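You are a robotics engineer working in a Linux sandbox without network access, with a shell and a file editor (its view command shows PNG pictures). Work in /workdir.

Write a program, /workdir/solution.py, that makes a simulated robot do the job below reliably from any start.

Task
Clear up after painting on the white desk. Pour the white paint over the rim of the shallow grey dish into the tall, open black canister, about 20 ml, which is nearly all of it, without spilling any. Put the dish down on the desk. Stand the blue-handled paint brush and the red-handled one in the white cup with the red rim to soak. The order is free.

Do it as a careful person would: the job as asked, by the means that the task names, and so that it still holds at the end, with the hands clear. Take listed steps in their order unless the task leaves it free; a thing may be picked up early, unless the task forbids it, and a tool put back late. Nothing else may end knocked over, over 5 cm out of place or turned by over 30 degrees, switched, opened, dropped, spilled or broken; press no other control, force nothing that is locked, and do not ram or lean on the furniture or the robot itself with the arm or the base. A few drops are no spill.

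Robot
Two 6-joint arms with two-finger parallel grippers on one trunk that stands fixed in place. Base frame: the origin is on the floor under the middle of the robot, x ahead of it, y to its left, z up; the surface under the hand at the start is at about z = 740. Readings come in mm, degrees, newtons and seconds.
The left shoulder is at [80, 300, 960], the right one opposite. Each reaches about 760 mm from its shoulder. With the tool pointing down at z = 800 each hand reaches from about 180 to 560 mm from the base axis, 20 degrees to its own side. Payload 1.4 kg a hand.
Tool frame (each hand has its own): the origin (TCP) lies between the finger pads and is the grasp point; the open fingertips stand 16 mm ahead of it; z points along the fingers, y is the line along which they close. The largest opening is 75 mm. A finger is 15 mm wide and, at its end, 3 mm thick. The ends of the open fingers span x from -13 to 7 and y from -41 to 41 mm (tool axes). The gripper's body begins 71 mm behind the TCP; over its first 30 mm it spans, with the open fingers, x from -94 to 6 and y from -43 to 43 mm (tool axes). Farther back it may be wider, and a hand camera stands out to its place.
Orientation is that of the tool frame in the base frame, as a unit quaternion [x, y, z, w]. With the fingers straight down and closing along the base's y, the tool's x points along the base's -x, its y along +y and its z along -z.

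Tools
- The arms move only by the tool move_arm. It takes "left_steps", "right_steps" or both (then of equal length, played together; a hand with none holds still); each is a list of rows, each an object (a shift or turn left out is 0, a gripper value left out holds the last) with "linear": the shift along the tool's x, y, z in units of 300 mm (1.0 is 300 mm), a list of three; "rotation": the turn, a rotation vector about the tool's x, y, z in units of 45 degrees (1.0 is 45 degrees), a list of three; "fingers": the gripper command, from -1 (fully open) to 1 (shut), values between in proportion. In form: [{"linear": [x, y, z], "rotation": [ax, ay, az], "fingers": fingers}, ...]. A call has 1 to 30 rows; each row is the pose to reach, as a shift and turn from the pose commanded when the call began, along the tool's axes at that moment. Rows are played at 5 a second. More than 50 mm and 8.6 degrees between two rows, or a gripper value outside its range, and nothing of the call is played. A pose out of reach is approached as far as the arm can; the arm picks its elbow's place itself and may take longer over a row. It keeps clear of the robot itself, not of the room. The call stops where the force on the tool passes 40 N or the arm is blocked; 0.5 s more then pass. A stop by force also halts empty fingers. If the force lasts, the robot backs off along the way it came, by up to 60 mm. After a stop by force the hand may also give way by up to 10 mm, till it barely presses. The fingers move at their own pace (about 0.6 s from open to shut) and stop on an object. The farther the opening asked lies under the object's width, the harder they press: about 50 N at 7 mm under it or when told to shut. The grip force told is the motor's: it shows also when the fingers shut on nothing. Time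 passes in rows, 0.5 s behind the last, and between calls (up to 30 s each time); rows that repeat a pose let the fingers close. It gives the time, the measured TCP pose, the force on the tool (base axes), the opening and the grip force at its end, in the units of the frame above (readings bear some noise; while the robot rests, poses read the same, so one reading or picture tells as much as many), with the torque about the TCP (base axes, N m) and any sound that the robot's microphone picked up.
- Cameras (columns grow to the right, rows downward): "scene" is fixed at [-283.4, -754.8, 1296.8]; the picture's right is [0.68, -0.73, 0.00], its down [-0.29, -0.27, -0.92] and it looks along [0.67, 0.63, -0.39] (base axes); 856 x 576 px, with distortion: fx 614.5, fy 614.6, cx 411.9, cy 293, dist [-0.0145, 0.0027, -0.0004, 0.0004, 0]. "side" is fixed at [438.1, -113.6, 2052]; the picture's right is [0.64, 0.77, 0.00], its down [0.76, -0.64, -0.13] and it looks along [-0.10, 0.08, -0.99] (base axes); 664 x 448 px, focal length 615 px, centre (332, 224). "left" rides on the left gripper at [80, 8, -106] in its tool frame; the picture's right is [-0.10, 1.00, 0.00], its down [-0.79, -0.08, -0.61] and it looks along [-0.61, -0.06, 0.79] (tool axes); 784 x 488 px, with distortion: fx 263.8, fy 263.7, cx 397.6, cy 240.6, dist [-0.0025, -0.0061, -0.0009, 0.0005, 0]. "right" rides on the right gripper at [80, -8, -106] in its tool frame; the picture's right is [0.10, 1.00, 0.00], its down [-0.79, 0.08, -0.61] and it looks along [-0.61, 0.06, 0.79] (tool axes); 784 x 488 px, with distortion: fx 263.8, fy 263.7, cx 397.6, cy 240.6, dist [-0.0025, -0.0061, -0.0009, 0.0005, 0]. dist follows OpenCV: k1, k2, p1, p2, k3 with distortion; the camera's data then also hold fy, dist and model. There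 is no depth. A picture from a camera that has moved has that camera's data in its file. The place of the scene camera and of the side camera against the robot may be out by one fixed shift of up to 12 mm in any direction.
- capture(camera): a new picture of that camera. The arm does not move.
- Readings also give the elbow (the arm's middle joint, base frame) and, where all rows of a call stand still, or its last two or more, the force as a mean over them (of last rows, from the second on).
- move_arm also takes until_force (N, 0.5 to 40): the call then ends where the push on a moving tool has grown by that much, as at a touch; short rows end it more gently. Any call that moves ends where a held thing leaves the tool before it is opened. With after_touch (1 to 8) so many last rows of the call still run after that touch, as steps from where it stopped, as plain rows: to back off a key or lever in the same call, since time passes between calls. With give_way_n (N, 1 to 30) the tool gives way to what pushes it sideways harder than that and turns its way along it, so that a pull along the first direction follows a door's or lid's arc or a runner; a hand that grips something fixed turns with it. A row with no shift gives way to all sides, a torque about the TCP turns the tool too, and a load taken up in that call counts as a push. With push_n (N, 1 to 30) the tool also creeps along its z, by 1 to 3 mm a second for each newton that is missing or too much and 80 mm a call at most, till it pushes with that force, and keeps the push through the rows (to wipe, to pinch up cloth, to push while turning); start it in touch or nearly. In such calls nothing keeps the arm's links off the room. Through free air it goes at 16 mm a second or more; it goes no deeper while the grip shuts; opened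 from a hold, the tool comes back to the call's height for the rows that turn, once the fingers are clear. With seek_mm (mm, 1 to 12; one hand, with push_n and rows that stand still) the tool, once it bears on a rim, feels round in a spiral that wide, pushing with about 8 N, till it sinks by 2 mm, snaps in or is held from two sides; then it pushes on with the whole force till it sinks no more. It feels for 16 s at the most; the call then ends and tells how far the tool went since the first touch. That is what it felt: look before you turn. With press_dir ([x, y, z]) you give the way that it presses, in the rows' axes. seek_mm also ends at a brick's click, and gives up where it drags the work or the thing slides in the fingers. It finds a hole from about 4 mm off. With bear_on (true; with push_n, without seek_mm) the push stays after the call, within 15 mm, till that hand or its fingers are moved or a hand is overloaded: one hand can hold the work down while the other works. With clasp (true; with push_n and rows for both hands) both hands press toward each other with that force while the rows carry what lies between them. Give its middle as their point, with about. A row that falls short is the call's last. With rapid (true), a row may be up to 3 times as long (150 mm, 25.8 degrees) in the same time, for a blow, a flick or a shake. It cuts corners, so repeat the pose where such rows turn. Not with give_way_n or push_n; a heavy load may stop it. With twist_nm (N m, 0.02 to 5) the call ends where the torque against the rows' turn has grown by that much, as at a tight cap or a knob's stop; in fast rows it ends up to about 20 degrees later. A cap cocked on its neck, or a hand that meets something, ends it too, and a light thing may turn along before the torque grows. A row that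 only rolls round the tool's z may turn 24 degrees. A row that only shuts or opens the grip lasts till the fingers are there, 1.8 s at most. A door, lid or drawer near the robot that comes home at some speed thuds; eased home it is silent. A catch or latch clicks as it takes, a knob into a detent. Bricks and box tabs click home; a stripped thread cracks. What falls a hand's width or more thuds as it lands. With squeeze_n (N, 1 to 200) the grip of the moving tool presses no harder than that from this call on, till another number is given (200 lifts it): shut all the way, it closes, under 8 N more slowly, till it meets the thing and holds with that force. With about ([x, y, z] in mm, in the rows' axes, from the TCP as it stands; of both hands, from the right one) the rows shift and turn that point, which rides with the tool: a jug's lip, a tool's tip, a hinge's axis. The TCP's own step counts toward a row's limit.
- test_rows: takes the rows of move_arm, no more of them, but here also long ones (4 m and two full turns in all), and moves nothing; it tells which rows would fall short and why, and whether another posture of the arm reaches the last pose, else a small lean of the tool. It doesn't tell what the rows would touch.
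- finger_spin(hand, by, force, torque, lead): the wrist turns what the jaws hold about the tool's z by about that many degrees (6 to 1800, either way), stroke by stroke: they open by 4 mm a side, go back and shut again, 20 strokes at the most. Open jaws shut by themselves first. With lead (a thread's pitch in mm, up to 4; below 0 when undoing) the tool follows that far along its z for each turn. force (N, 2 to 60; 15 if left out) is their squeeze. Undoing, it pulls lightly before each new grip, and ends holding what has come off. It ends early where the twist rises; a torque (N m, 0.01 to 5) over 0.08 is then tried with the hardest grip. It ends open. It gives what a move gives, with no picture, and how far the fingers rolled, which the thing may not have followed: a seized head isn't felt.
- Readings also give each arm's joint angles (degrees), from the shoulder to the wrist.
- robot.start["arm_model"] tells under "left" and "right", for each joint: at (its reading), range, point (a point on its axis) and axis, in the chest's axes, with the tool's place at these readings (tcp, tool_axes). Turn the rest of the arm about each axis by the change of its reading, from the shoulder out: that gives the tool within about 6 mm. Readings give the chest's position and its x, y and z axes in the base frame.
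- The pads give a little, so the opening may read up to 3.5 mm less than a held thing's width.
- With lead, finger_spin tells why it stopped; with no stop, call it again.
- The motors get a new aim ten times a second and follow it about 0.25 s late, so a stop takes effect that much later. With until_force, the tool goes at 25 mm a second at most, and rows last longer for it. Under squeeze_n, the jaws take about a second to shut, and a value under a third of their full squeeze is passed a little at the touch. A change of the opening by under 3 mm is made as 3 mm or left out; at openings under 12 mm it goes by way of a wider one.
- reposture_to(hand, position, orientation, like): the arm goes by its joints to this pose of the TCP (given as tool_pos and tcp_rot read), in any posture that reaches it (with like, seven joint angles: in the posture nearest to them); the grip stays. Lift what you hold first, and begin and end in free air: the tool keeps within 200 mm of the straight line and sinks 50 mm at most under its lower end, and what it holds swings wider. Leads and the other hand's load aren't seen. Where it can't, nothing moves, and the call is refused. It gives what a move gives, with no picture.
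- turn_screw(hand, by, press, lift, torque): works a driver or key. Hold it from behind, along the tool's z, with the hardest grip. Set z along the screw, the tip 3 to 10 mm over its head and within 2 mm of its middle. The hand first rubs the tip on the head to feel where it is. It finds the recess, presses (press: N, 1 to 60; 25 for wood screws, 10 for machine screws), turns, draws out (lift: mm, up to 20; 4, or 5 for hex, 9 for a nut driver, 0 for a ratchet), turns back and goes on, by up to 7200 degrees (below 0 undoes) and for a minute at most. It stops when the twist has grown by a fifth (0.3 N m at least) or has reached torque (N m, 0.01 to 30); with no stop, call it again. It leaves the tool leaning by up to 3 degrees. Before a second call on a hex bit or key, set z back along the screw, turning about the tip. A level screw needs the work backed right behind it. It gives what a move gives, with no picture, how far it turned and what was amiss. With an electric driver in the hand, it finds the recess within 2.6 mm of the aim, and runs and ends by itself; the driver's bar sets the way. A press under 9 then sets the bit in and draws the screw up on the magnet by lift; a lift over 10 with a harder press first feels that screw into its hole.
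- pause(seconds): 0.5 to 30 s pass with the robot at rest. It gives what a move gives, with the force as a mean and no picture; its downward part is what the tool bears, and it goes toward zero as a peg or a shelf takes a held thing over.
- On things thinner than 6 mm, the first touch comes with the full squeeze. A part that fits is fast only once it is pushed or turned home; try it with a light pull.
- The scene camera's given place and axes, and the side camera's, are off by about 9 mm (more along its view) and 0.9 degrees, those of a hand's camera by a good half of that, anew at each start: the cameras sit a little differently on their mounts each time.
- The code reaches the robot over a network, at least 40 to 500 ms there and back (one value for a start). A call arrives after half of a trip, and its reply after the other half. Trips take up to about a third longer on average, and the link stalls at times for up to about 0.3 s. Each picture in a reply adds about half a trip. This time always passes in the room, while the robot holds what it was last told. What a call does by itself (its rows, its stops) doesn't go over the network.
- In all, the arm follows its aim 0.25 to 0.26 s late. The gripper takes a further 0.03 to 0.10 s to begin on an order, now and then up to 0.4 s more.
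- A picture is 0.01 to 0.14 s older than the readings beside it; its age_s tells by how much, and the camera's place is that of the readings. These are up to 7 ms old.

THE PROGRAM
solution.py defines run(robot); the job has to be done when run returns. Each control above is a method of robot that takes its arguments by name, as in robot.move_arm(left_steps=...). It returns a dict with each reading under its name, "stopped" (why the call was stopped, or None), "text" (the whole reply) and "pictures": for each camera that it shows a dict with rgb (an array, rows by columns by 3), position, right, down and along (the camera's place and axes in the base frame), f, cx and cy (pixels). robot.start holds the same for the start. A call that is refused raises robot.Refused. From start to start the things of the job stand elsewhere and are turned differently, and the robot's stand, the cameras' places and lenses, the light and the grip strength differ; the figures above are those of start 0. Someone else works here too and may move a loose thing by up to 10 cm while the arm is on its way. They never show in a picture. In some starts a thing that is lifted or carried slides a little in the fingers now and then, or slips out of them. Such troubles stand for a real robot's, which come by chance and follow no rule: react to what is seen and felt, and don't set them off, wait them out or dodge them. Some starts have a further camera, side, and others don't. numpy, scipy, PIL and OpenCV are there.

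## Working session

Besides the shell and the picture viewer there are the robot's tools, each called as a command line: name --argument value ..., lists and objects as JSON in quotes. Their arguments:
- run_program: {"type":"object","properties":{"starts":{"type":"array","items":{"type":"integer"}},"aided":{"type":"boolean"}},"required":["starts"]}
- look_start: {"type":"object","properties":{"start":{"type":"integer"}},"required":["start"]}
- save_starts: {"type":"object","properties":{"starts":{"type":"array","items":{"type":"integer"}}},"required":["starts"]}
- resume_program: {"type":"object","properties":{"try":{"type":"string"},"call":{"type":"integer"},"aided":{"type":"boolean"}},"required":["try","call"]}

Start 0 reads:
time: 0.0
left_tool_pos: [393.6, 301.1, 891.7]
left_tcp_rot: [0.0, 1.0, -0.003, -0.008]
left_force: [1.0, 0.4, 0.3]
left_ft_torque: [-0.01, 0.02, 0.01]
left_width: 75.1
left_finger_force: 0.1
left_joint angles: [-0.3, 26.4, 0.0, 92.3, 62.1, 89.7, -0.3]
left_elbow: [196.9, 300.9, 1195.8]
right_tool_pos: [396.8, -302.8, 884.2]
right_tcp_rot: [0.0, 1.0, -0.003, -0.001]
right_force: [0.0, -1.3, 0.5]
right_ft_torque: [-0.01, 0.01, 0.01]
right_width: 75.1
right_finger_force: 0.1
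right_joint angles: [-0.3, 26.8, 0.0, 93.3, 59.9, 90.3, -0.3]
right_elbow: [199.0, -301.0, 1196.1]
chest position: [0.0, -0.1, 960.1]
chest axes: [[1.0, 0.0, 0.0], [0.0, 1.0, 0.0], [0.0, 0.0, 1.0]]
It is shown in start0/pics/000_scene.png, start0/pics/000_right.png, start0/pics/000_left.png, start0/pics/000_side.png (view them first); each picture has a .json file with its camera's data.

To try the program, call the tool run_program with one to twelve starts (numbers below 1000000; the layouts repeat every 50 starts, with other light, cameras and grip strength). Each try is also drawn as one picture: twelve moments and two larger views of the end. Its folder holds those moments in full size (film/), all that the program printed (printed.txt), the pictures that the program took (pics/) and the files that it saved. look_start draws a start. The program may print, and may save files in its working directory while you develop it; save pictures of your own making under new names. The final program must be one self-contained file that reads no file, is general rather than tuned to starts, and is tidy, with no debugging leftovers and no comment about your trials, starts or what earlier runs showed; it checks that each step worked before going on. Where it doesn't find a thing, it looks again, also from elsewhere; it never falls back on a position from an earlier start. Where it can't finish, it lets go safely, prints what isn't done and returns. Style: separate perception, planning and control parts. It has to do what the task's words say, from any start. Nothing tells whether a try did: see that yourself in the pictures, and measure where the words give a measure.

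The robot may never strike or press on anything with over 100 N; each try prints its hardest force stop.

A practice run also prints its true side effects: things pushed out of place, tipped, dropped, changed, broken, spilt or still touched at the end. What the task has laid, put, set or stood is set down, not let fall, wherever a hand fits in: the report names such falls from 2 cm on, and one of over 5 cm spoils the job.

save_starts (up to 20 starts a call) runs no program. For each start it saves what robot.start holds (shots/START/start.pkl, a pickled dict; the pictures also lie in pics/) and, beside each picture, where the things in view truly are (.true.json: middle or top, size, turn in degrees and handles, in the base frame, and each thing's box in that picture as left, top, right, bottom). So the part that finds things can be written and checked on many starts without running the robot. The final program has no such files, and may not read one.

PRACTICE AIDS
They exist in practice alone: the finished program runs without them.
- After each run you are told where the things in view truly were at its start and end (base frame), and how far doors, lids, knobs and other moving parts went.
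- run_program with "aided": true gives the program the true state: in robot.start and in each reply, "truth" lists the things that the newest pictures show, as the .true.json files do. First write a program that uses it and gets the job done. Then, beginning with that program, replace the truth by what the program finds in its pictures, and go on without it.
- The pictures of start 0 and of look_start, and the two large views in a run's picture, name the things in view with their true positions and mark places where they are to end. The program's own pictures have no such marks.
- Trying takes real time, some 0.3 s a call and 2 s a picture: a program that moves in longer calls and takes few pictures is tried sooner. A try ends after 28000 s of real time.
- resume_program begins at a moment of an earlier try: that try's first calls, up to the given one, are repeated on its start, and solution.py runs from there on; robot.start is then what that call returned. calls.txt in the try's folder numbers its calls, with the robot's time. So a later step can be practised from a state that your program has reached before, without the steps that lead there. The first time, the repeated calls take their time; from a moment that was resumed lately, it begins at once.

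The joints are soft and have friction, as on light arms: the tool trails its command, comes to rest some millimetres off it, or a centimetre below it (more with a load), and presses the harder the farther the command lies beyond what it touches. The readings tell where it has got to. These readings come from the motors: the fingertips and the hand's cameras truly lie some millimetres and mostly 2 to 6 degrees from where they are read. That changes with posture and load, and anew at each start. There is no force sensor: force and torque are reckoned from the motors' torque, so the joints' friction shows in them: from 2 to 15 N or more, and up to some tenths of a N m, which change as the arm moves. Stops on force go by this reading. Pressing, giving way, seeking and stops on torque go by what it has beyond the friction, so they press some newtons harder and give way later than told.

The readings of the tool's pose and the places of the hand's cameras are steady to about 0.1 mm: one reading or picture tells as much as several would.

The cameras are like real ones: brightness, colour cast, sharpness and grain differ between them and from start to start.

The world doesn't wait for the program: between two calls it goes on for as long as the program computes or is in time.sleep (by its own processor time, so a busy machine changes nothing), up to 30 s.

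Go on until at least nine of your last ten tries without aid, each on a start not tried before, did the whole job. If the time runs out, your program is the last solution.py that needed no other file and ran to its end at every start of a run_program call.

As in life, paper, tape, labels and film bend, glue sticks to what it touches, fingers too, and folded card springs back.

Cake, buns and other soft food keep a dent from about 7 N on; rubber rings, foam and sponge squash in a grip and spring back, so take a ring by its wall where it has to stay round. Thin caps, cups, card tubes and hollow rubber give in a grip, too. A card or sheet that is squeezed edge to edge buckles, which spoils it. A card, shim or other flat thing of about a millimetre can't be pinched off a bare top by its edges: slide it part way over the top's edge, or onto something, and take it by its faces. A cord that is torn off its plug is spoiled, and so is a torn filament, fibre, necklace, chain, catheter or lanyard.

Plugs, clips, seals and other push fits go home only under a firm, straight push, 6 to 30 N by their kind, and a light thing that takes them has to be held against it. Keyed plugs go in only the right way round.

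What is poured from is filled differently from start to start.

```bash
cd /workdir; ls -laR . | head -50; nproc; free -g; python3 -c "import numpy, scipy, cv2, PIL; print(numpy.__version__, scipy.__version__, cv2.__version__, PIL.__version__)"; python3 --version; pip list 2>/dev/null
```

```text
.:
total 16
drwxr-xr-x  4 agent agent 4096 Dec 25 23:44 .
drwxr-xr-x 22 root  root  4096 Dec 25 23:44 ..
drwxr-xr-x  2 agent agent 4096 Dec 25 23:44 pics
drwxr-xr-x  3 agent agent 4096 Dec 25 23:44 start0

./pics:
total 8
drwxr-xr-x 2 agent agent 4096 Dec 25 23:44 .
drwxr-xr-x 4 agent agent 4096 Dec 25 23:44 ..

./start0:
total 12
drwxr-xr-x 3 agent agent 4096 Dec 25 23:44 .
drwxr-xr-x 4 agent agent 4096 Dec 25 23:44 ..
drwxr-xr-x 2 agent agent 4096 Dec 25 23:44 pics

./start0/pics:
total 2148
drwxr-xr-x 2 agent agent   4096 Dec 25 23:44 .
drwxr-xr-x 3 agent agent   4096 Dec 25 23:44 ..
-rw-r--r-- 1 agent agent    275 Jan  1  1970 000_left.json
-rw-r--r-- 1 agent agent 559345 Jan  1  1970 000_left.png
-rw-r--r-- 1 agent agent    274 Jan  1  1970 000_right.json
-rw-r--r-- 1 agent agent 441351 Jan  1  1970 000_right.png
-rw-r--r-- 1 agent agent    274 Jan  1  1970 000_scene.json
-rw-r--r-- 1 agent agent 696397 Jan  1  1970 000_scene.png
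-rw-r--r-- 1 agent agent    195 Jan  1  1970 000_side.json
-rw-r--r-- 1 agent agent 470675 Jan  1  1970 000_side.png
2
               total        used        free      shared  buff/cache   available
Mem:               3           0           3           0           0           3
Swap:              0           0           0
2.3.5 1.16.1 4.12.0 12.3.0
Python 3.13.15
```

View /workdir/start0/pics/000_scene.png

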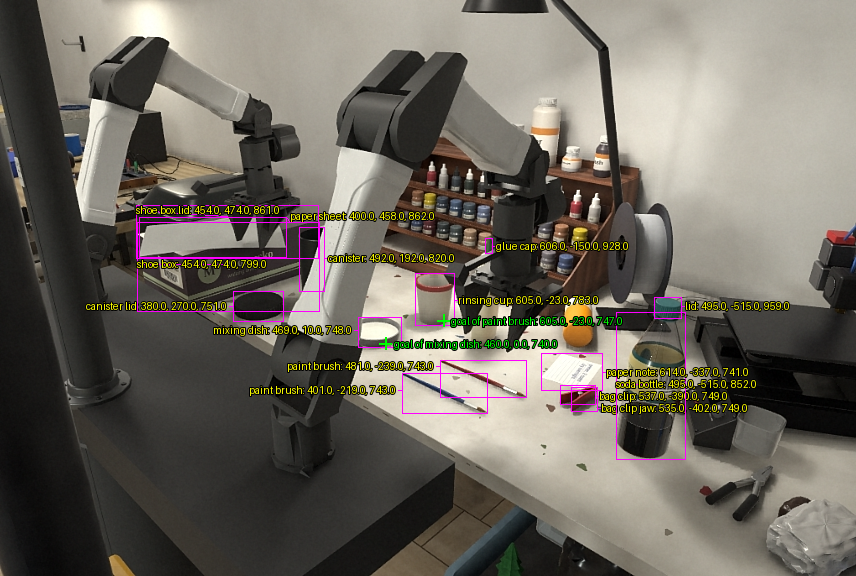

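View /workdir/start0/pics/000_right.png

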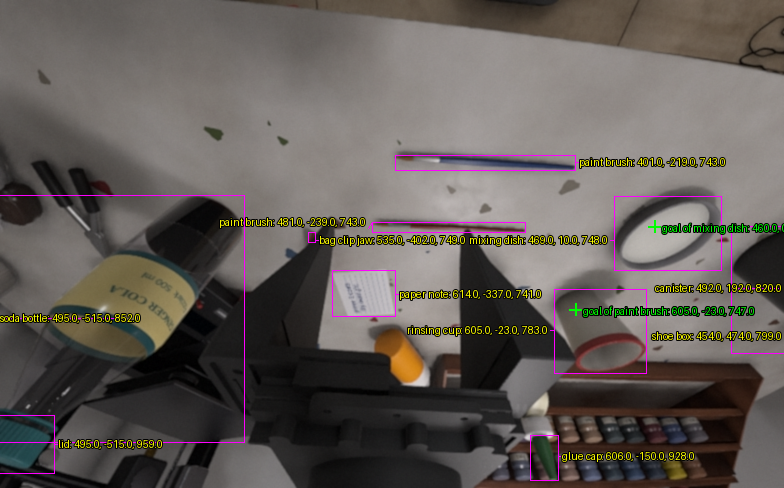

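View /workdir/start0/pics/000_left.png

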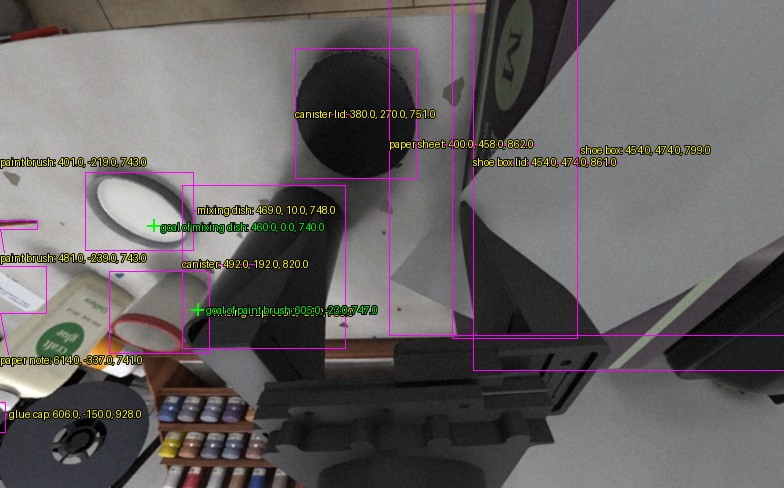

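View /workdir/start0/pics/000_side.png

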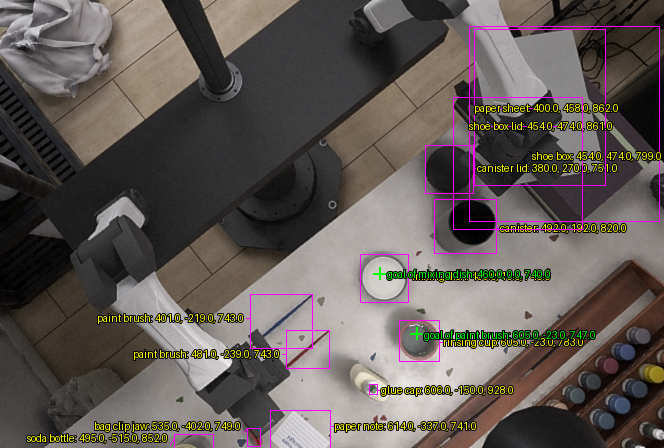

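save_starts --starts '[0,1,2,3,4,5,6,7,8,9,10,11,12,13,14,15,16,17,18,19]'

```text
shots/0: start.pkl, pics/000_scene.true.json, pics/000_right.true.json, pics/000_left.true.json, pics/000_side.true.json
shots/1: start.pkl, pics/000_scene.true.json, pics/000_right.true.json, pics/000_left.true.json, pics/000_side.true.json
shots/2: start.pkl, pics/000_scene.true.json, pics/000_right.true.json, pics/000_left.true.json, pics/000_side.true.json
shots/3: start.pkl, pics/000_scene.true.json, pics/000_right.true.json, pics/000_left.true.json, pics/000_side.true.json
shots/4: start.pkl, pics/000_scene.true.json, pics/000_right.true.json, pics/000_left.true.json, pics/000_side.true.json
shots/5: start.pkl, pics/000_scene.true.json, pics/000_right.true.json, pics/000_left.true.json, pics/000_side.true.json
shots/6: start.pkl, pics/000_scene.true.json, pics/000_right.true.json, pics/000_left.true.json, pics/000_side.true.json
shots/7: start.pkl, pics/000_scene.true.json, pics/000_right.true.json, pics/000_left.true.json, pics/000_side.true.json
shots/8: start.pkl, pics/000_scene.true.json, pics/000_right.true.json, pics/000_left.true.json, pics/000_side.true.json
shots/9: start.pkl, pics/000_scene.true.json, pics/000_right.true.json, pics/000_left.true.json, pics/000_side.true.json
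shots/10: start.pkl, pics/000_scene.true.json, pics/000_right.true.json, pics/000_left.true.json, pics/000_side.true.json
shots/11: start.pkl, pics/000_scene.true.json, pics/000_right.true.json, pics/000_left.true.json, pics/000_side.true.json
shots/12: start.pkl, pics/000_scene.true.json, pics/000_right.true.json, pics/000_left.true.json, pics/000_side.true.json
shots/13: start.pkl, pics/000_scene.true.json, pics/000_right.true.json, pics/000_left.true.json, pics/000_side.true.json
shots/14: start.pkl, pics/000_scene.true.json, pics/000_right.true.json, pics/000_left.true.json, pics/000_side.true.json
shots/15: start.pkl, pics/000_scene.true.json, pics/000_right.true.json, pics/000_left.true.json, pics/000_side.true.json
shots/16: start.pkl, pics/000_scene.true.json, pics/000_right.true.json, pics/000_left.true.json, pics/000_side.true.json
shots/17: start.pkl, pics/000_scene.true.json, pics/000_right.true.json, pics/000_left.true.json, pics/000_side.true.json
shots/18: start.pkl, pics/000_scene.true.json, pics/000_right.true.json, pics/000_left.true.json, pics/000_side.true.json
shots/19: start.pkl, pics/000_scene.true.json, pics/000_right.true.json, pics/000_left.true.json, pics/000_side.true.json
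```

```bash
cd /workdir; cat start0/pics/*.json; ls -R shots | head -40
```

```text
{"position": [315.3, 308.8, 999.1], "right": [0.0978, 0.9952, -0.0066], "down": [0.7958, -0.0743, 0.601], "along": [0.5977, -0.064, -0.7992], "f": 263.8, "cx": 397.6, "cy": 240.6, "fy": 263.7, "dist": [-0.0025, -0.0061, -0.0009, 0.0005, 0], "model": "radial", "age_s": 0.028}{"position": [318.2, -310.5, 991.0], "right": [-0.0974, 0.9953, -0.0064], "down": [0.7871, 0.081, 0.6115], "along": [0.609, 0.0544, -0.7913], "f": 263.8, "cx": 397.6, "cy": 240.6, "fy": 263.7, "dist": [-0.0025, -0.0061, -0.0009, 0.0005, 0], "model": "radial", "age_s": 0.03}{"position": [-283.4, -754.8, 1296.8], "right": [0.6814, -0.7319, 0.0], "down": [-0.2855, -0.2658, -0.9208], "along": [0.674, 0.6274, -0.39], "f": 614.5, "cx": 411.9, "cy": 293.0, "fy": 614.6, "dist": [-0.0145, 0.0027, -0.0004, 0.0004, 0], "model": "radial", "age_s": 0.084}{"position": [438.1, -113.6, 2052.0], "right": [0.6422, 0.7666, 0.0], "down": [0.7604, -0.637, -0.1266], "along": [-0.0971, 0.0813, -0.9919], "f": 615.4, "cx": 332.0, "cy": 224.0, "age_s": 0.109}shots:
0
1
10
11
12
13
14
15
16
17
18
19
2
3
4
5
6
7
8
9

shots/0:
pics
start.pkl

shots/0/pics:
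000_left.json
000_left.png
000_left.true.json
000_right.json
000_right.png
000_right.true.json
000_scene.json
000_scene.png
000_scene.true.json
000_side.json
000_side.png
000_side.true.json
```

save_starts --starts '[20,21,22,23,24,25,26,27,28,29,30,31,32,33,34,35,36,37,38,39]'

```text
shots/20: start.pkl, pics/000_scene.true.json, pics/000_right.true.json, pics/000_left.true.json, pics/000_side.true.json
shots/21: start.pkl, pics/000_scene.true.json, pics/000_right.true.json, pics/000_left.true.json, pics/000_side.true.json
shots/22: start.pkl, pics/000_scene.true.json, pics/000_right.true.json, pics/000_left.true.json, pics/000_side.true.json
shots/23: start.pkl, pics/000_scene.true.json, pics/000_right.true.json, pics/000_left.true.json, pics/000_side.true.json
shots/24: start.pkl, pics/000_scene.true.json, pics/000_right.true.json, pics/000_left.true.json, pics/000_side.true.json
shots/25: start.pkl, pics/000_scene.true.json, pics/000_right.true.json, pics/000_left.true.json, pics/000_side.true.json
shots/26: start.pkl, pics/000_scene.true.json, pics/000_right.true.json, pics/000_left.true.json, pics/000_side.true.json
shots/27: start.pkl, pics/000_scene.true.json, pics/000_right.true.json, pics/000_left.true.json, pics/000_side.true.json
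shots/28: start.pkl, pics/000_scene.true.json, pics/000_right.true.json, pics/000_left.true.json, pics/000_side.true.json
shots/29: start.pkl, pics/000_scene.true.json, pics/000_right.true.json, pics/000_left.true.json, pics/000_side.true.json
shots/30: start.pkl, pics/000_scene.true.json, pics/000_right.true.json, pics/000_left.true.json, pics/000_side.true.json
shots/31: start.pkl, pics/000_scene.true.json, pics/000_right.true.json, pics/000_left.true.json, pics/000_side.true.json
shots/32: start.pkl, pics/000_scene.true.json, pics/000_right.true.json, pics/000_left.true.json, pics/000_side.true.json
shots/33: start.pkl, pics/000_scene.true.json, pics/000_right.true.json, pics/000_left.true.json, pics/000_side.true.json
shots/34: start.pkl, pics/000_scene.true.json, pics/000_right.true.json, pics/000_left.true.json, pics/000_side.true.json
shots/35: start.pkl, pics/000_scene.true.json, pics/000_right.true.json, pics/000_left.true.json, pics/000_side.true.json
shots/36: start.pkl, pics/000_scene.true.json, pics/000_right.true.json, pics/000_left.true.json, pics/000_side.true.json
shots/37: start.pkl, pics/000_scene.true.json, pics/000_right.true.json, pics/000_left.true.json, pics/000_side.true.json
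shots/38: start.pkl, pics/000_scene.true.json, pics/000_right.true.json, pics/000_left.true.json, pics/000_side.true.json
shots/39: start.pkl, pics/000_scene.true.json, pics/000_right.true.json, pics/000_left.true.json, pics/000_side.true.json
```

```bash
cd /workdir; python3 - <<'E'
import pickle, json, numpy as np
s=pickle.load(open('shots/0/start.pkl','rb'))
def show(d,ind=0):
    for k,v in d.items():
        if isinstance(v,dict): print(' '*ind,k,':'); show(v,ind+2)
        elif isinstance(v,np.ndarray) and v.size>20: print(' '*ind,k,v.shape,v.dtype)
        else: print(' '*ind,k,repr(v)[:3000])
show(s)
for c in ['scene','side','left','right']:
    print(c); print(open(f'shots/0/pics/000_{c}.true.json').read()[:5000])
E
```

```text
 stopped None
 text 'time: 0.0\nleft_tool_pos: [393.6, 301.1, 891.7]\nleft_tcp_rot: [0.0, 1.0, -0.003, -0.008]\nleft_force: [1.0, 0.4, 0.3]\nleft_ft_torque: [-0.01, 0.02, 0.01]\nleft_width: 75.1\nleft_finger_force: 0.1\nleft_joint angles: [-0.3, 26.4, 0.0, 92.3, 62.1, 89.7, -0.3]\nleft_elbow: [196.9, 300.9, 1195.8]\nright_tool_pos: [396.8, -302.8, 884.2]\nright_tcp_rot: [0.0, 1.0, -0.003, -0.001]\nright_force: [0.0, -1.3, 0.5]\nright_ft_torque: [-0.01, 0.01, 0.01]\nright_width: 75.1\nright_finger_force: 0.1\nright_joint angles: [-0.3, 26.8, 0.0, 93.3, 59.9, 90.3, -0.3]\nright_elbow: [199.0, -301.0, 1196.1]\nchest position: [0.0, -0.1, 960.1]\nchest axes: [[1.0, 0.0, 0.0], [0.0, 1.0, 0.0], [0.0, 0.0, 1.0]]'
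 time 0.0
 left_tool_pos [393.6, 301.1, 891.7]
 left_tcp_rot [0.0, 1.0, -0.003, -0.008]
 left_force [1.0, 0.4, 0.3]
 left_ft_torque [-0.01, 0.02, 0.01]
 left_width 75.1
 left_finger_force 0.1
 left_joint angles [-0.3, 26.4, 0.0, 92.3, 62.1, 89.7, -0.3]
 left_elbow [196.9, 300.9, 1195.8]
 right_tool_pos [396.8, -302.8, 884.2]
 right_tcp_rot [0.0, 1.0, -0.003, -0.001]
 right_force [0.0, -1.3, 0.5]
 right_ft_torque [-0.01, 0.01, 0.01]
 right_width 75.1
 right_finger_force 0.1
 right_joint angles [-0.3, 26.8, 0.0, 93.3, 59.9, 90.3, -0.3]
 right_elbow [199.0, -301.0, 1196.1]
 chest position [0.0, -0.1, 960.1]
 chest axes [[1.0, 0.0, 0.0], [0.0, 1.0, 0.0], [0.0, 0.0, 1.0]]
 pictures :
   scene :
     position array([-283.4, -754.8, 1296.8])
     right array([ 0.6814, -0.7319,  0.    ])
     down array([-0.2855, -0.2658, -0.9208])
     along array([ 0.674 ,  0.6274, -0.39  ])
     f 614.5
     cx 411.9
     cy 293.0
     fy 614.6
     dist array([-0.0145,  0.0027, -0.0004,  0.0004,  0.    ])
     model 'radial'
     age_s 0.084
     rgb (576, 856, 3) uint8
   right :
     position array([ 318.2, -310.5,  991. ])
     right array([-0.0974,  0.9953, -0.0064])
     down array([0.7871, 0.081 , 0.6115])
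     along array([ 0.609 ,  0.0544, -0.7913])
     f 263.8
     cx 397.6
     cy 240.6
     fy 263.7
     dist array([-0.0025, -0.0061, -0.0009,  0.0005,  0.    ])
     model 'radial'
     age_s 0.03
     rgb (488, 784, 3) uint8
   left :
     position array([315.3, 308.8, 999.1])
     right array([ 0.0978,  0.9952, -0.0066])
     down array([ 0.7958, -0.0743,  0.601 ])
     along array([ 0.5977, -0.064 , -0.7992])
     f 263.8
     cx 397.6
     cy 240.6
     fy 263.7
     dist array([-0.0025, -0.0061, -0.0009,  0.0005,  0.    ])
     model 'radial'
     age_s 0.028
     rgb (488, 784, 3) uint8
   side :
     position array([ 438.1, -113.6, 2052. ])
     right array([0.6422, 0.7666, 0.    ])
     down array([ 0.7604, -0.637 , -0.1266])
     along array([-0.0971,  0.0813, -0.9919])
     f 615.4
     cx 332.0
     cy 224.0
     age_s 0.109
     rgb (448, 664, 3) uint8
 arm_model :
   left :
     at [-0.29, 26.41, 0.0, 92.33, 62.12, 89.74, -0.26]
     range [[-148.0, 173.0], [-88.0, 118.0], [0.0, 0.0], [2.0, 175.0], [-88.0, 88.0], [2.0, 178.0], [-118.0, 118.0]]
     point [[60.0, 300.0, -40.9], [80.0, 300.1, 0.0], [80.0, 300.1, 0.0], [197.4, 300.7, 236.5], [441.1, 301.9, 171.3], [479.5, 302.2, 96.7], [439.4, 301.8, 62.0]]
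     axis [[0.0, 0.0, -1.0], [-0.0051, 1.0, 0.0], [0.0, 0.0, 0.0], [-0.0051, 1.0, 0.0], [-0.0051, 1.0, 0.0], [0.9999, 0.0051, -0.0151], [0.0151, 0.0046, 0.9999]]
     slides [False, False, False, False, False, False, False]
     tcp [393.5, 301.2, -68.4]
     tool_axes [[-0.9999, -0.0006, 0.0151], [-0.0006, 1.0, -0.0046], [-0.0151, -0.0046, -0.9999]]
   right :
     at [-0.26, 26.82, 0.0, 93.32, 59.92, 90.35, -0.3]
     range [[-148.0, 173.0], [-88.0, 118.0], [0.0, 0.0], [2.0, 175.0], [-88.0, 88.0], [2.0, 178.0], [-118.0, 118.0]]
     point [[60.0, -300.0, -40.9], [80.0, -300.1, 0.0], [80.0, -300.1, 0.0], [199.1, -300.6, 235.6], [441.1, -301.7, 164.5], [480.5, -301.9, 90.4], [441.0, -302.0, 55.2]]
     axis [[0.0, 0.0, 1.0], [0.0046, 1.0, 0.0], [0.0, 0.0, 0.0], [0.0046, 1.0, 0.0], [0.0046, 1.0, 0.0], [-1.0, 0.0046, 0.0011], [-0.0011, -0.0061, -1.0]]
     slides [False, False, False, False, False, False, False]
     tcp [396.9, -302.8, -75.8]
     tool_axes [[-1.0, -0.0006, 0.0011], [-0.0006, 1.0, -0.0061], [-0.0011, -0.0061, -1.0]]
scene
{"time_s": 0.0, "things": [{"name": "mixing dish", "centre": [469.0, 10.0, 748.0], "size": [100.0, 98.0, 17.0], "yaw": 83.0, "tilt": 0, "foot_top_z": [740.0, 757.0], "box": [358, 317, 401, 347]}, {"name": "canister", "centre": [492.0, 192.0, 820.0], "size": [90.0, 90.0, 160.0], "yaw": -5.0, "tilt": 0, "foot_top_z": [740.0, 900.0], "box": [299, 227, 324, 291]}, {"name": "white hobby desk", "top": [460.0, 0.0, 740.0], "size": [280.0, 1100.0], "yaw": -180.0}, {"name": "paint brush", "centre": [401.0, -219.0, 743.0], "size": [7.0, 8.0, 178.0], "yaw": 180.0, "tilt": 89, "foot_top_z": [737.0, 750.0], "box": [402, 373, 487, 413]}, {"name": "rinsing cup", "centre": [605.0, -23.0, 783.0], "size": [76.0, 74.0, 85.0], "yaw": -111.0, "tilt": 0, "foot_top_z":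 [740.0, 825.0], "box": [415, 273, 454, 325]}, {"name": "paint brush", "centre": [481.0, -239.0, 743.0], "size": [7.0, 8.0, 178.0], "yaw": -180.0, "tilt": 89, "foot_top_z": [737.0, 750.0], "box": [440, 360, 526, 397]}, {"name": "canister lid", "centre": [380.0, 270.0, 751.0], "size": [100.0, 100.0, 22.0], "yaw": -180.0, "tilt": 0, "foot_top_z": [740.0, 762.0], "box": [233, 291, 283, 321]}, {"name": "paper sheet", "centre": [400.0, 458.0, 862.0], "corners": [[476.0, 294.0, 851.0], [581.0, 475.0, 862.0], [324.0, 623.0, 861.0], [219.0, 441.0, 859.0]], "top_z": 864.0, "own_corners": [[581.0, 475.0, 862.0], [324.0, 623.0, 861.0], [219.0, 441.0, 859.0], [476.0, 294.0, 851.0]], "lies_open": 1.0, "box": [139, 217, 286, 257]}, {"name": "shoe box lid", "centre": [454.0, 474.0, 861.0], "handles": [[454.0, 577.0, 862.0]], "moves": "turns", "axis": [1.0, 0.0, 0.0], "pivot": [454.0, 372.0, 862.0], "now": -0.0, "shut_open": [0.0, 125.0], "box": [136, 205, 318, 258]}, {"name": "bag clip", "centre": [537.0, -390.0, 749.0], "size": [65.0, 18.0, 18.0], "yaw": 165.0, "tilt": 0, "foot_top_z": [740.0, 758.0], "box": [560, 385, 595, 404]}, {"name": "shoe box", "centre": [454.0, 474.0, 799.0], "size": [352.0, 205.0, 119.0], "yaw": -180.0, "tilt": 0, "foot_top_z": [740.0, 859.0], "box": [137, 222, 319, 311]}, {"name": "bag clip jaw", "centre": [535.0, -402.0, 749.0], "moves": "turns", "axis": [0.0, 0.0, -1.0], "pivot": [535.0, -394.0, 749.0], "now": -0.0, "shut_open": [0.0, 32.0], "box": [571, 387, 597, 411]}, {"name": "soda bottle", "centre": [495.0, -515.0, 852.0], "size": [71.0, 71.0, 224.0], "yaw": -165.0, "tilt": 0, "foot_top_z": [740.0, 964.0], "box": [616, 312, 685, 459]}, {"name": "lid", "centre": [495.0, -515.0, 959.0], "size": [32.0, 32.0, 16.0], "yaw": -165.0, "tilt": 0, "foot_top_z":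 [951.0, 967.0], "box": [654, 297, 681, 318]}, {"name": "glue cap", "centre": [606.0, -150.0, 928.0], "size": [16.0, 16.0, 32.0], "yaw": -162.0, "tilt": 0, "foot_top_z": [913.0, 944.0], "box": [485, 238, 492, 253]}, {"name": "paper note", "centre": [614.0, -337.0, 741.0], "corners": [[571.0, -383.0, 740.0], [670.0, -365.0, 740.0], [657.0, -292.0, 740.0], [558.0, -309.0, 740.0]], "top_z": 741.0, "own_corners": [[657.0, -292.0, 740.0], [558.0, -309.0, 740.0], [571.0, -383.0, 740.0], [670.0, -365.0, 740.0]], "lies_open": 1.0, "box": [541, 353, 602, 390]}]}
side
{"time_s": 0.0, "things": [{"name": "mixing dish", "centre": [469.0, 10.0, 748.0], "size": [100.0, 98.0, 17.0], "yaw": 83.0, "tilt": 0, "foot_top_z": [740.0, 757.0], "box": [360, 254, 408, 302]}, {"name": "canister", "centre": [492.0, 192.0, 820.0], "size": [90.0, 90.0, 160.0], "yaw": -5.0, "tilt": 0, "foot_top_z": [740.0, 900.0], "box": [434, 199, 496, 253]}, {"name": "white hobby desk", "top": [460.0, 0.0, 740.0], "size": [280.0, 1100.0], "yaw": -180.0}, {"name": "paint brush", "centre": [401.0, -219.0, 743.0], "size": [7.0, 8.0, 178.0], "yaw": 180.0, "tilt": 89, "foot_top_z": [737.0, 750.0], "box": [250, 294, 312, 348]}, {"name": "rinsing cup", "centre": [605.0, -23.0, 783.0], "size": [76.0, 74.0, 85.0], "yaw": -111.0, "tilt": 0, "foot_top_z": [740.0, 825.0], "box": [399, 320, 439, 361]}, {"name": "paint brush", "centre": [481.0, -239.0, 743.0], "size": [7.0, 8.0, 178.0], "yaw": -180.0, "tilt": 89, "foot_top_z": [737.0, 750.0], "box": [286, 330, 329, 368]}, {"name": "canister lid", "centre": [380.0, 270.0, 751.0], "size": [100.0, 100.0, 22.0], "yaw": -180.0, "tilt": 0, "foot_top_z": [740.0, 762.0], "box": [425, 145, 473, 193]}, {"name": "paper sheet", "centre": [400.0, 458.0, 862.0], "corners": [[476.0, 294.0, 851.0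], [581.0, 475.0, 862.0], [324.0, 623.0, 861.0], [219.0, 441.0, 859.0]], "top_z": 864.0, "own_corners": [[581.0, 475.0, 862.0], [324.0, 623.0, 861.0], [219.0, 441.0, 859.0], [476.0, 294.0, 851.0]], "lies_open": 1.0, "box": [474, 29, 605, 185]}, {"name": "shoe box lid", "centre": [454.0, 474.0, 861.0], "handles": [[454.0, 577.0, 862.0]], "moves": "turns", "axis": [1.0, 0.0, 0.0], "pivot": [454.0, 372.0, 862.0], "now": -0.0, "shut_open": [0.0, 125.0], "box": [469, 26, 659, 221]}, {"name": "bag clip", "centre": [537.0, -390.0, 749.0], "size": [65.0, 18.0, 18.0], "yaw": 165.0, "tilt": 0, "foot_top_z": [740.0, 758.0]}, {"name": "shoe box", "centre": [454.0, 474.0, 799.0], "size": [352.0, 205.0, 119.0], "yaw": -180.0, "tilt": 0, "foot_top_z": [740.0, 859.0], "box": [453, 97, 582, 229]}, {"name": "bag clip jaw", "centre": [535.0, -402.0, 749.0], "moves": "turns", "axis": [0.0, 0.0, -1.0], "pivot": [535.0, -394.0, 749.0], "now": -0.0, "shut_open": [0.0, 32.0], "box": [247, 428, 260, 446]}, {"name": "soda bottle", "centre": [495.0, -515.0, 852.0], "size": [71.0, 71.0, 224.0], "yaw": -165.0, "tilt": 0, "foot_top_z": [740.0, 964.0], "box": [174, 434, 213, 448]}, {"name": "lid", "centre": [495.0, -515.0, 959.0], "size": [32.0, 32.0, 16.0], "yaw": -165.0, "tilt": 0, "foot_top_z": [951.0, 967.0]}, {"name": "glue cap", "centre": [606.0, -150.0, 928.0], "size": [16.0, 16.0, 32.0], "yaw": -162.0, "tilt": 0, "foot_top_z": [913.0, 944.0], "box": [369, 384, 377, 394]}, {"name": "paper note", "centre": [614.0, -337.0, 741.0], "corners": [[571.0, -383.0, 740.0], [670.0, -365.0, 740.0], [657.0, -292.0, 740.0], [558.0, -309.0, 740.0]], "top_z": 741.0, "own_corners": [[657.0, -292.0, 740.0], [558.0, -309.0, 740.0], [571.0, -383.0, 740.0], [670.0, -365.0, 740.0]], "lies_open": 1.0, "box": [270, 410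, 330, 448]}]}
left
{"time_s": 0.0, "things": [{"name": "mixing dish", "centre": [469.0, 10.0, 748.0], "size": [100.0, 98.0, 17.0], "yaw": 83.0, "tilt": 0, "foot_top_z": [740.0, 757.0], "box": [85, 172, 193, 250]}, {"name": "canister", "centre": [492.0, 192.0, 820.0], "size": [90.0, 90.0, 160.0], "yaw": -5.0, "tilt": 0, "foot_top_z": [740.0, 900.0], "box": [182, 185, 345, 348]}, {"name": "white hobby desk", "top": [460.0, 0.0, 740.0], "size": [280.0, 1100.0], "yaw": -180.0}, {"name": "paint brush", "centre": [401.0, -219.0, 743.0], "size": [7.0, 8.0, 178.0], "yaw": 180.0, "tilt": 89, "foot_top_z": [737.0, 750.0], "box": [-27, 159, -9, 166]}, {"name": "rinsing cup", "centre": [605.0, -23.0, 783.0], "size": [76.0, 74.0, 85.0], "yaw": -111.0, "tilt": 0, "foot_top_z": [740.0, 825.0], "box": [109, 271, 209, 353]}, {"name": "paint brush", "centre": [481.0, -239.0, 743.0], "size": [7.0, 8.0, 178.0], "yaw": -180.0, "tilt": 89, "foot_top_z": [737.0, 750.0], "box": [-29, 220, 37, 229]}, {"name": "canister lid", "centre": [380.0, 270.0, 751.0], "size": [100.0, 100.0, 22.0], "yaw": -180.0, "tilt": 0, "foot_top_z": [740.0, 762.0], "box": [295, 48, 416, 178]}, {"name": "paper sheet", "centre": [400.0, 458.0, 862.0], "corners": [[476.0, 294.0, 851.0], [581.0, 475.0, 862.0], [324.0, 623.0, 861.0], [219.0, 441.0, 859.0]], "top_z": 864.0, "own_corners": [[581.0, 475.0, 862.0], [324.0, 623.0, 861.0], [219.0, 441.0, 859.0], [476.0, 294.0, 851.0]], "lies_open": 1.0, "box": [389, -41, 824, 335]}, {"name": "shoe box lid", "centre": [454.0, 474.0, 861.0], "handles": [[454.0, 577.0, 862.0]], "moves": "turns", "axis": [1.0, 0.0, 0.0], "pivot": [454.0, 372.0, 862.0], "now": -0.0, "shut_open": [0.0, 125.0], "box": [473, -41, 822, 370]}, {"name": "bag clip", "centre": [537.0, -390.0, 749.0], "size":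 [65.0, 18.0, 18.0], "yaw": 165.0, "tilt": 0, "foot_top_z": [740.0, 758.0]}, {"name": "shoe box", "centre": [454.0, 474.0, 799.0], "size": [352.0, 205.0, 119.0], "yaw": -180.0, "tilt": 0, "foot_top_z": [740.0, 859.0], "box": [452, -41, 577, 338]}, {"name": "bag clip jaw", "centre": [535.0, -402.0, 749.0], "moves": "turns", "axis": [0.0, 0.0, -1.0], "pivot": [535.0, -394.0, 749.0], "now": -0.0, "shut_open": [0.0, 32.0]}, {"name": "soda bottle", "centre": [495.0, -515.0, 852.0], "size": [71.0, 71.0, 224.0], "yaw": -165.0, "tilt": 0, "foot_top_z": [740.0, 964.0]}, {"name": "lid", "centre": [495.0, -515.0, 959.0], "size": [32.0, 32.0, 16.0], "yaw": -165.0, "tilt": 0, "foot_top_z": [951.0, 967.0]}, {"name": "glue cap", "centre": [606.0, -150.0, 928.0], "size": [16.0, 16.0, 32.0], "yaw": -162.0, "tilt": 0, "foot_top_z": [913.0, 944.0], "box": [-20, 402, 5, 432]}, {"name": "paper note", "centre": [614.0, -337.0, 741.0], "corners": [[571.0, -383.0, 740.0], [670.0, -365.0, 740.0], [657.0, -292.0, 740.0], [558.0, -309.0, 740.0]], "top_z": 741.0, "own_corners": [[657.0, -292.0, 740.0], [558.0, -309.0, 740.0], [571.0, -383.0, 740.0], [670.0, -365.0, 740.0]], "lies_open": 1.0, "box": [-29, 266, 46, 313]}]}
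right
{"time_s": 0.0, "things": [{"name": "mixing dish", "centre": [469.0, 10.0, 748.0], "size": [100.0, 98.0, 17.0], "yaw": 83.0, "tilt": 0, "foot_top_z": [740.0, 757.0], "box": [614, 196, 721, 270]}, {"name": "canister", "centre": [492.0, 192.0, 820.0], "size": [90.0, 90.0, 160.0], "yaw": -5.0, "tilt": 0, "foot_top_z": [740.0, 900.0], "box": [731, 226, 826, 353]}, {"name": "white hobby desk", "top": [460.0, 0.0, 740.0], "size": [280.0, 1100.0], "yaw": -180.0}, {"name": "paint brush", "centre": [401.0, -219.0, 743.0], "size": [7.0, 8.0, 178.0], "yaw": 180.0, "tilt": 89, "foot_top_z": [737.0, 750.0], "box": [395, 155, 575, 170]}, {"name": "rinsing cup", "centre": [605.0, -23.0, 783.0], "size": [76.0, 74.0, 85.0], "yaw": -111.0, "tilt": 0, "foot_top_z": [740.0, 825.0], "box": [554, 289, 646, 373]}, {"name": "paint brush", "centre": [481.0, -239.0, 743.0], "size": [7.0, 8.0, 178.0], "yaw": -180.0, "tilt": 89, "foot_top_z": [737.0, 750.0], "box": [372, 222, 525, 232]}, {"name": "canister lid", "centre": [380.0, 270.0, 751.0], "size": [100.0, 100.0, 22.0], "yaw": -180.0, "tilt": 0, "foot_top_z": [740.0, 762.0]}, {"name": "paper sheet", "centre": [400.0, 458.0, 862.0], "corners": [[476.0, 294.0, 851.0], [581.0, 475.0, 862.0], [324.0, 623.0, 861.0], [219.0, 441.0, 859.0]], "top_z": 864.0, "own_corners": [[581.0, 475.0, 862.0], [324.0, 623.0, 861.0], [219.0, 441.0, 859.0], [476.0, 294.0, 851.0]], "lies_open": 1.0}, {"name": "shoe box lid", "centre": [454.0, 474.0, 861.0], "handles": [[454.0, 577.0, 862.0]], "moves": "turns", "axis": [1.0, 0.0, 0.0], "pivot": [454.0, 372.0, 862.0], "now": -0.0, "shut_open": [0.0, 125.0]}, {"name": "bag clip", "centre": [537.0, -390.0, 749.0], "size": [65.0, 18.0, 18.0], "yaw": 165.0, "tilt": 0, "foot_top_z": [740.0, 758.0]}, {"name": "shoe box",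 "centre": [454.0, 474.0, 799.0], "size": [352.0, 205.0, 119.0], "yaw": -180.0, "tilt": 0, "foot_top_z": [740.0, 859.0], "box": [787, 318, 824, 353]}, {"name": "bag clip jaw", "centre": [535.0, -402.0, 749.0], "moves": "turns", "axis": [0.0, 0.0, -1.0], "pivot": [535.0, -394.0, 749.0], "now": -0.0, "shut_open": [0.0, 32.0], "box": [308, 232, 315, 242]}, {"name": "soda bottle", "centre": [495.0, -515.0, 852.0], "size": [71.0, 71.0, 224.0], "yaw": -165.0, "tilt": 0, "foot_top_z": [740.0, 964.0], "box": [-15, 195, 244, 442]}, {"name": "lid", "centre": [495.0, -515.0, 959.0], "size": [32.0, 32.0, 16.0], "yaw": -165.0, "tilt": 0, "foot_top_z": [951.0, 967.0], "box": [-18, 415, 54, 473]}, {"name": "glue cap", "centre": [606.0, -150.0, 928.0], "size": [16.0, 16.0, 32.0], "yaw": -162.0, "tilt": 0, "foot_top_z": [913.0, 944.0], "box": [530, 435, 558, 480]}, {"name": "paper note", "centre": [614.0, -337.0, 741.0], "corners": [[571.0, -383.0, 740.0], [670.0, -365.0, 740.0], [657.0, -292.0, 740.0], [558.0, -309.0, 740.0]], "top_z": 741.0, "own_corners": [[657.0, -292.0, 740.0], [558.0, -309.0, 740.0], [571.0, -383.0, 740.0], [670.0, -365.0, 740.0]], "lies_open": 1.0, "box": [332, 270, 395, 316]}]}
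```

save_starts --starts '[40,41,42,43,44,45,46,47,48,49]'

```text
shots/40: start.pkl, pics/000_scene.true.json, pics/000_right.true.json, pics/000_left.true.json, pics/000_side.true.json
shots/41: start.pkl, pics/000_scene.true.json, pics/000_right.true.json, pics/000_left.true.json, pics/000_side.true.json
shots/42: start.pkl, pics/000_scene.true.json, pics/000_right.true.json, pics/000_left.true.json, pics/000_side.true.json
shots/43: start.pkl, pics/000_scene.true.json, pics/000_right.true.json, pics/000_left.true.json, pics/000_side.true.json
shots/44: start.pkl, pics/000_scene.true.json, pics/000_right.true.json, pics/000_left.true.json, pics/000_side.true.json
shots/45: start.pkl, pics/000_scene.true.json, pics/000_right.true.json, pics/000_left.true.json, pics/000_side.true.json
shots/46: start.pkl, pics/000_scene.true.json, pics/000_right.true.json, pics/000_left.true.json, pics/000_side.true.json
shots/47: start.pkl, pics/000_scene.true.json, pics/000_right.true.json, pics/000_left.true.json, pics/000_side.true.json
shots/48: start.pkl, pics/000_scene.true.json, pics/000_right.true.json, pics/000_left.true.json, pics/000_side.true.json
shots/49: start.pkl, pics/000_scene.true.json, pics/000_right.true.json, pics/000_left.true.json, pics/000_side.true.json
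```

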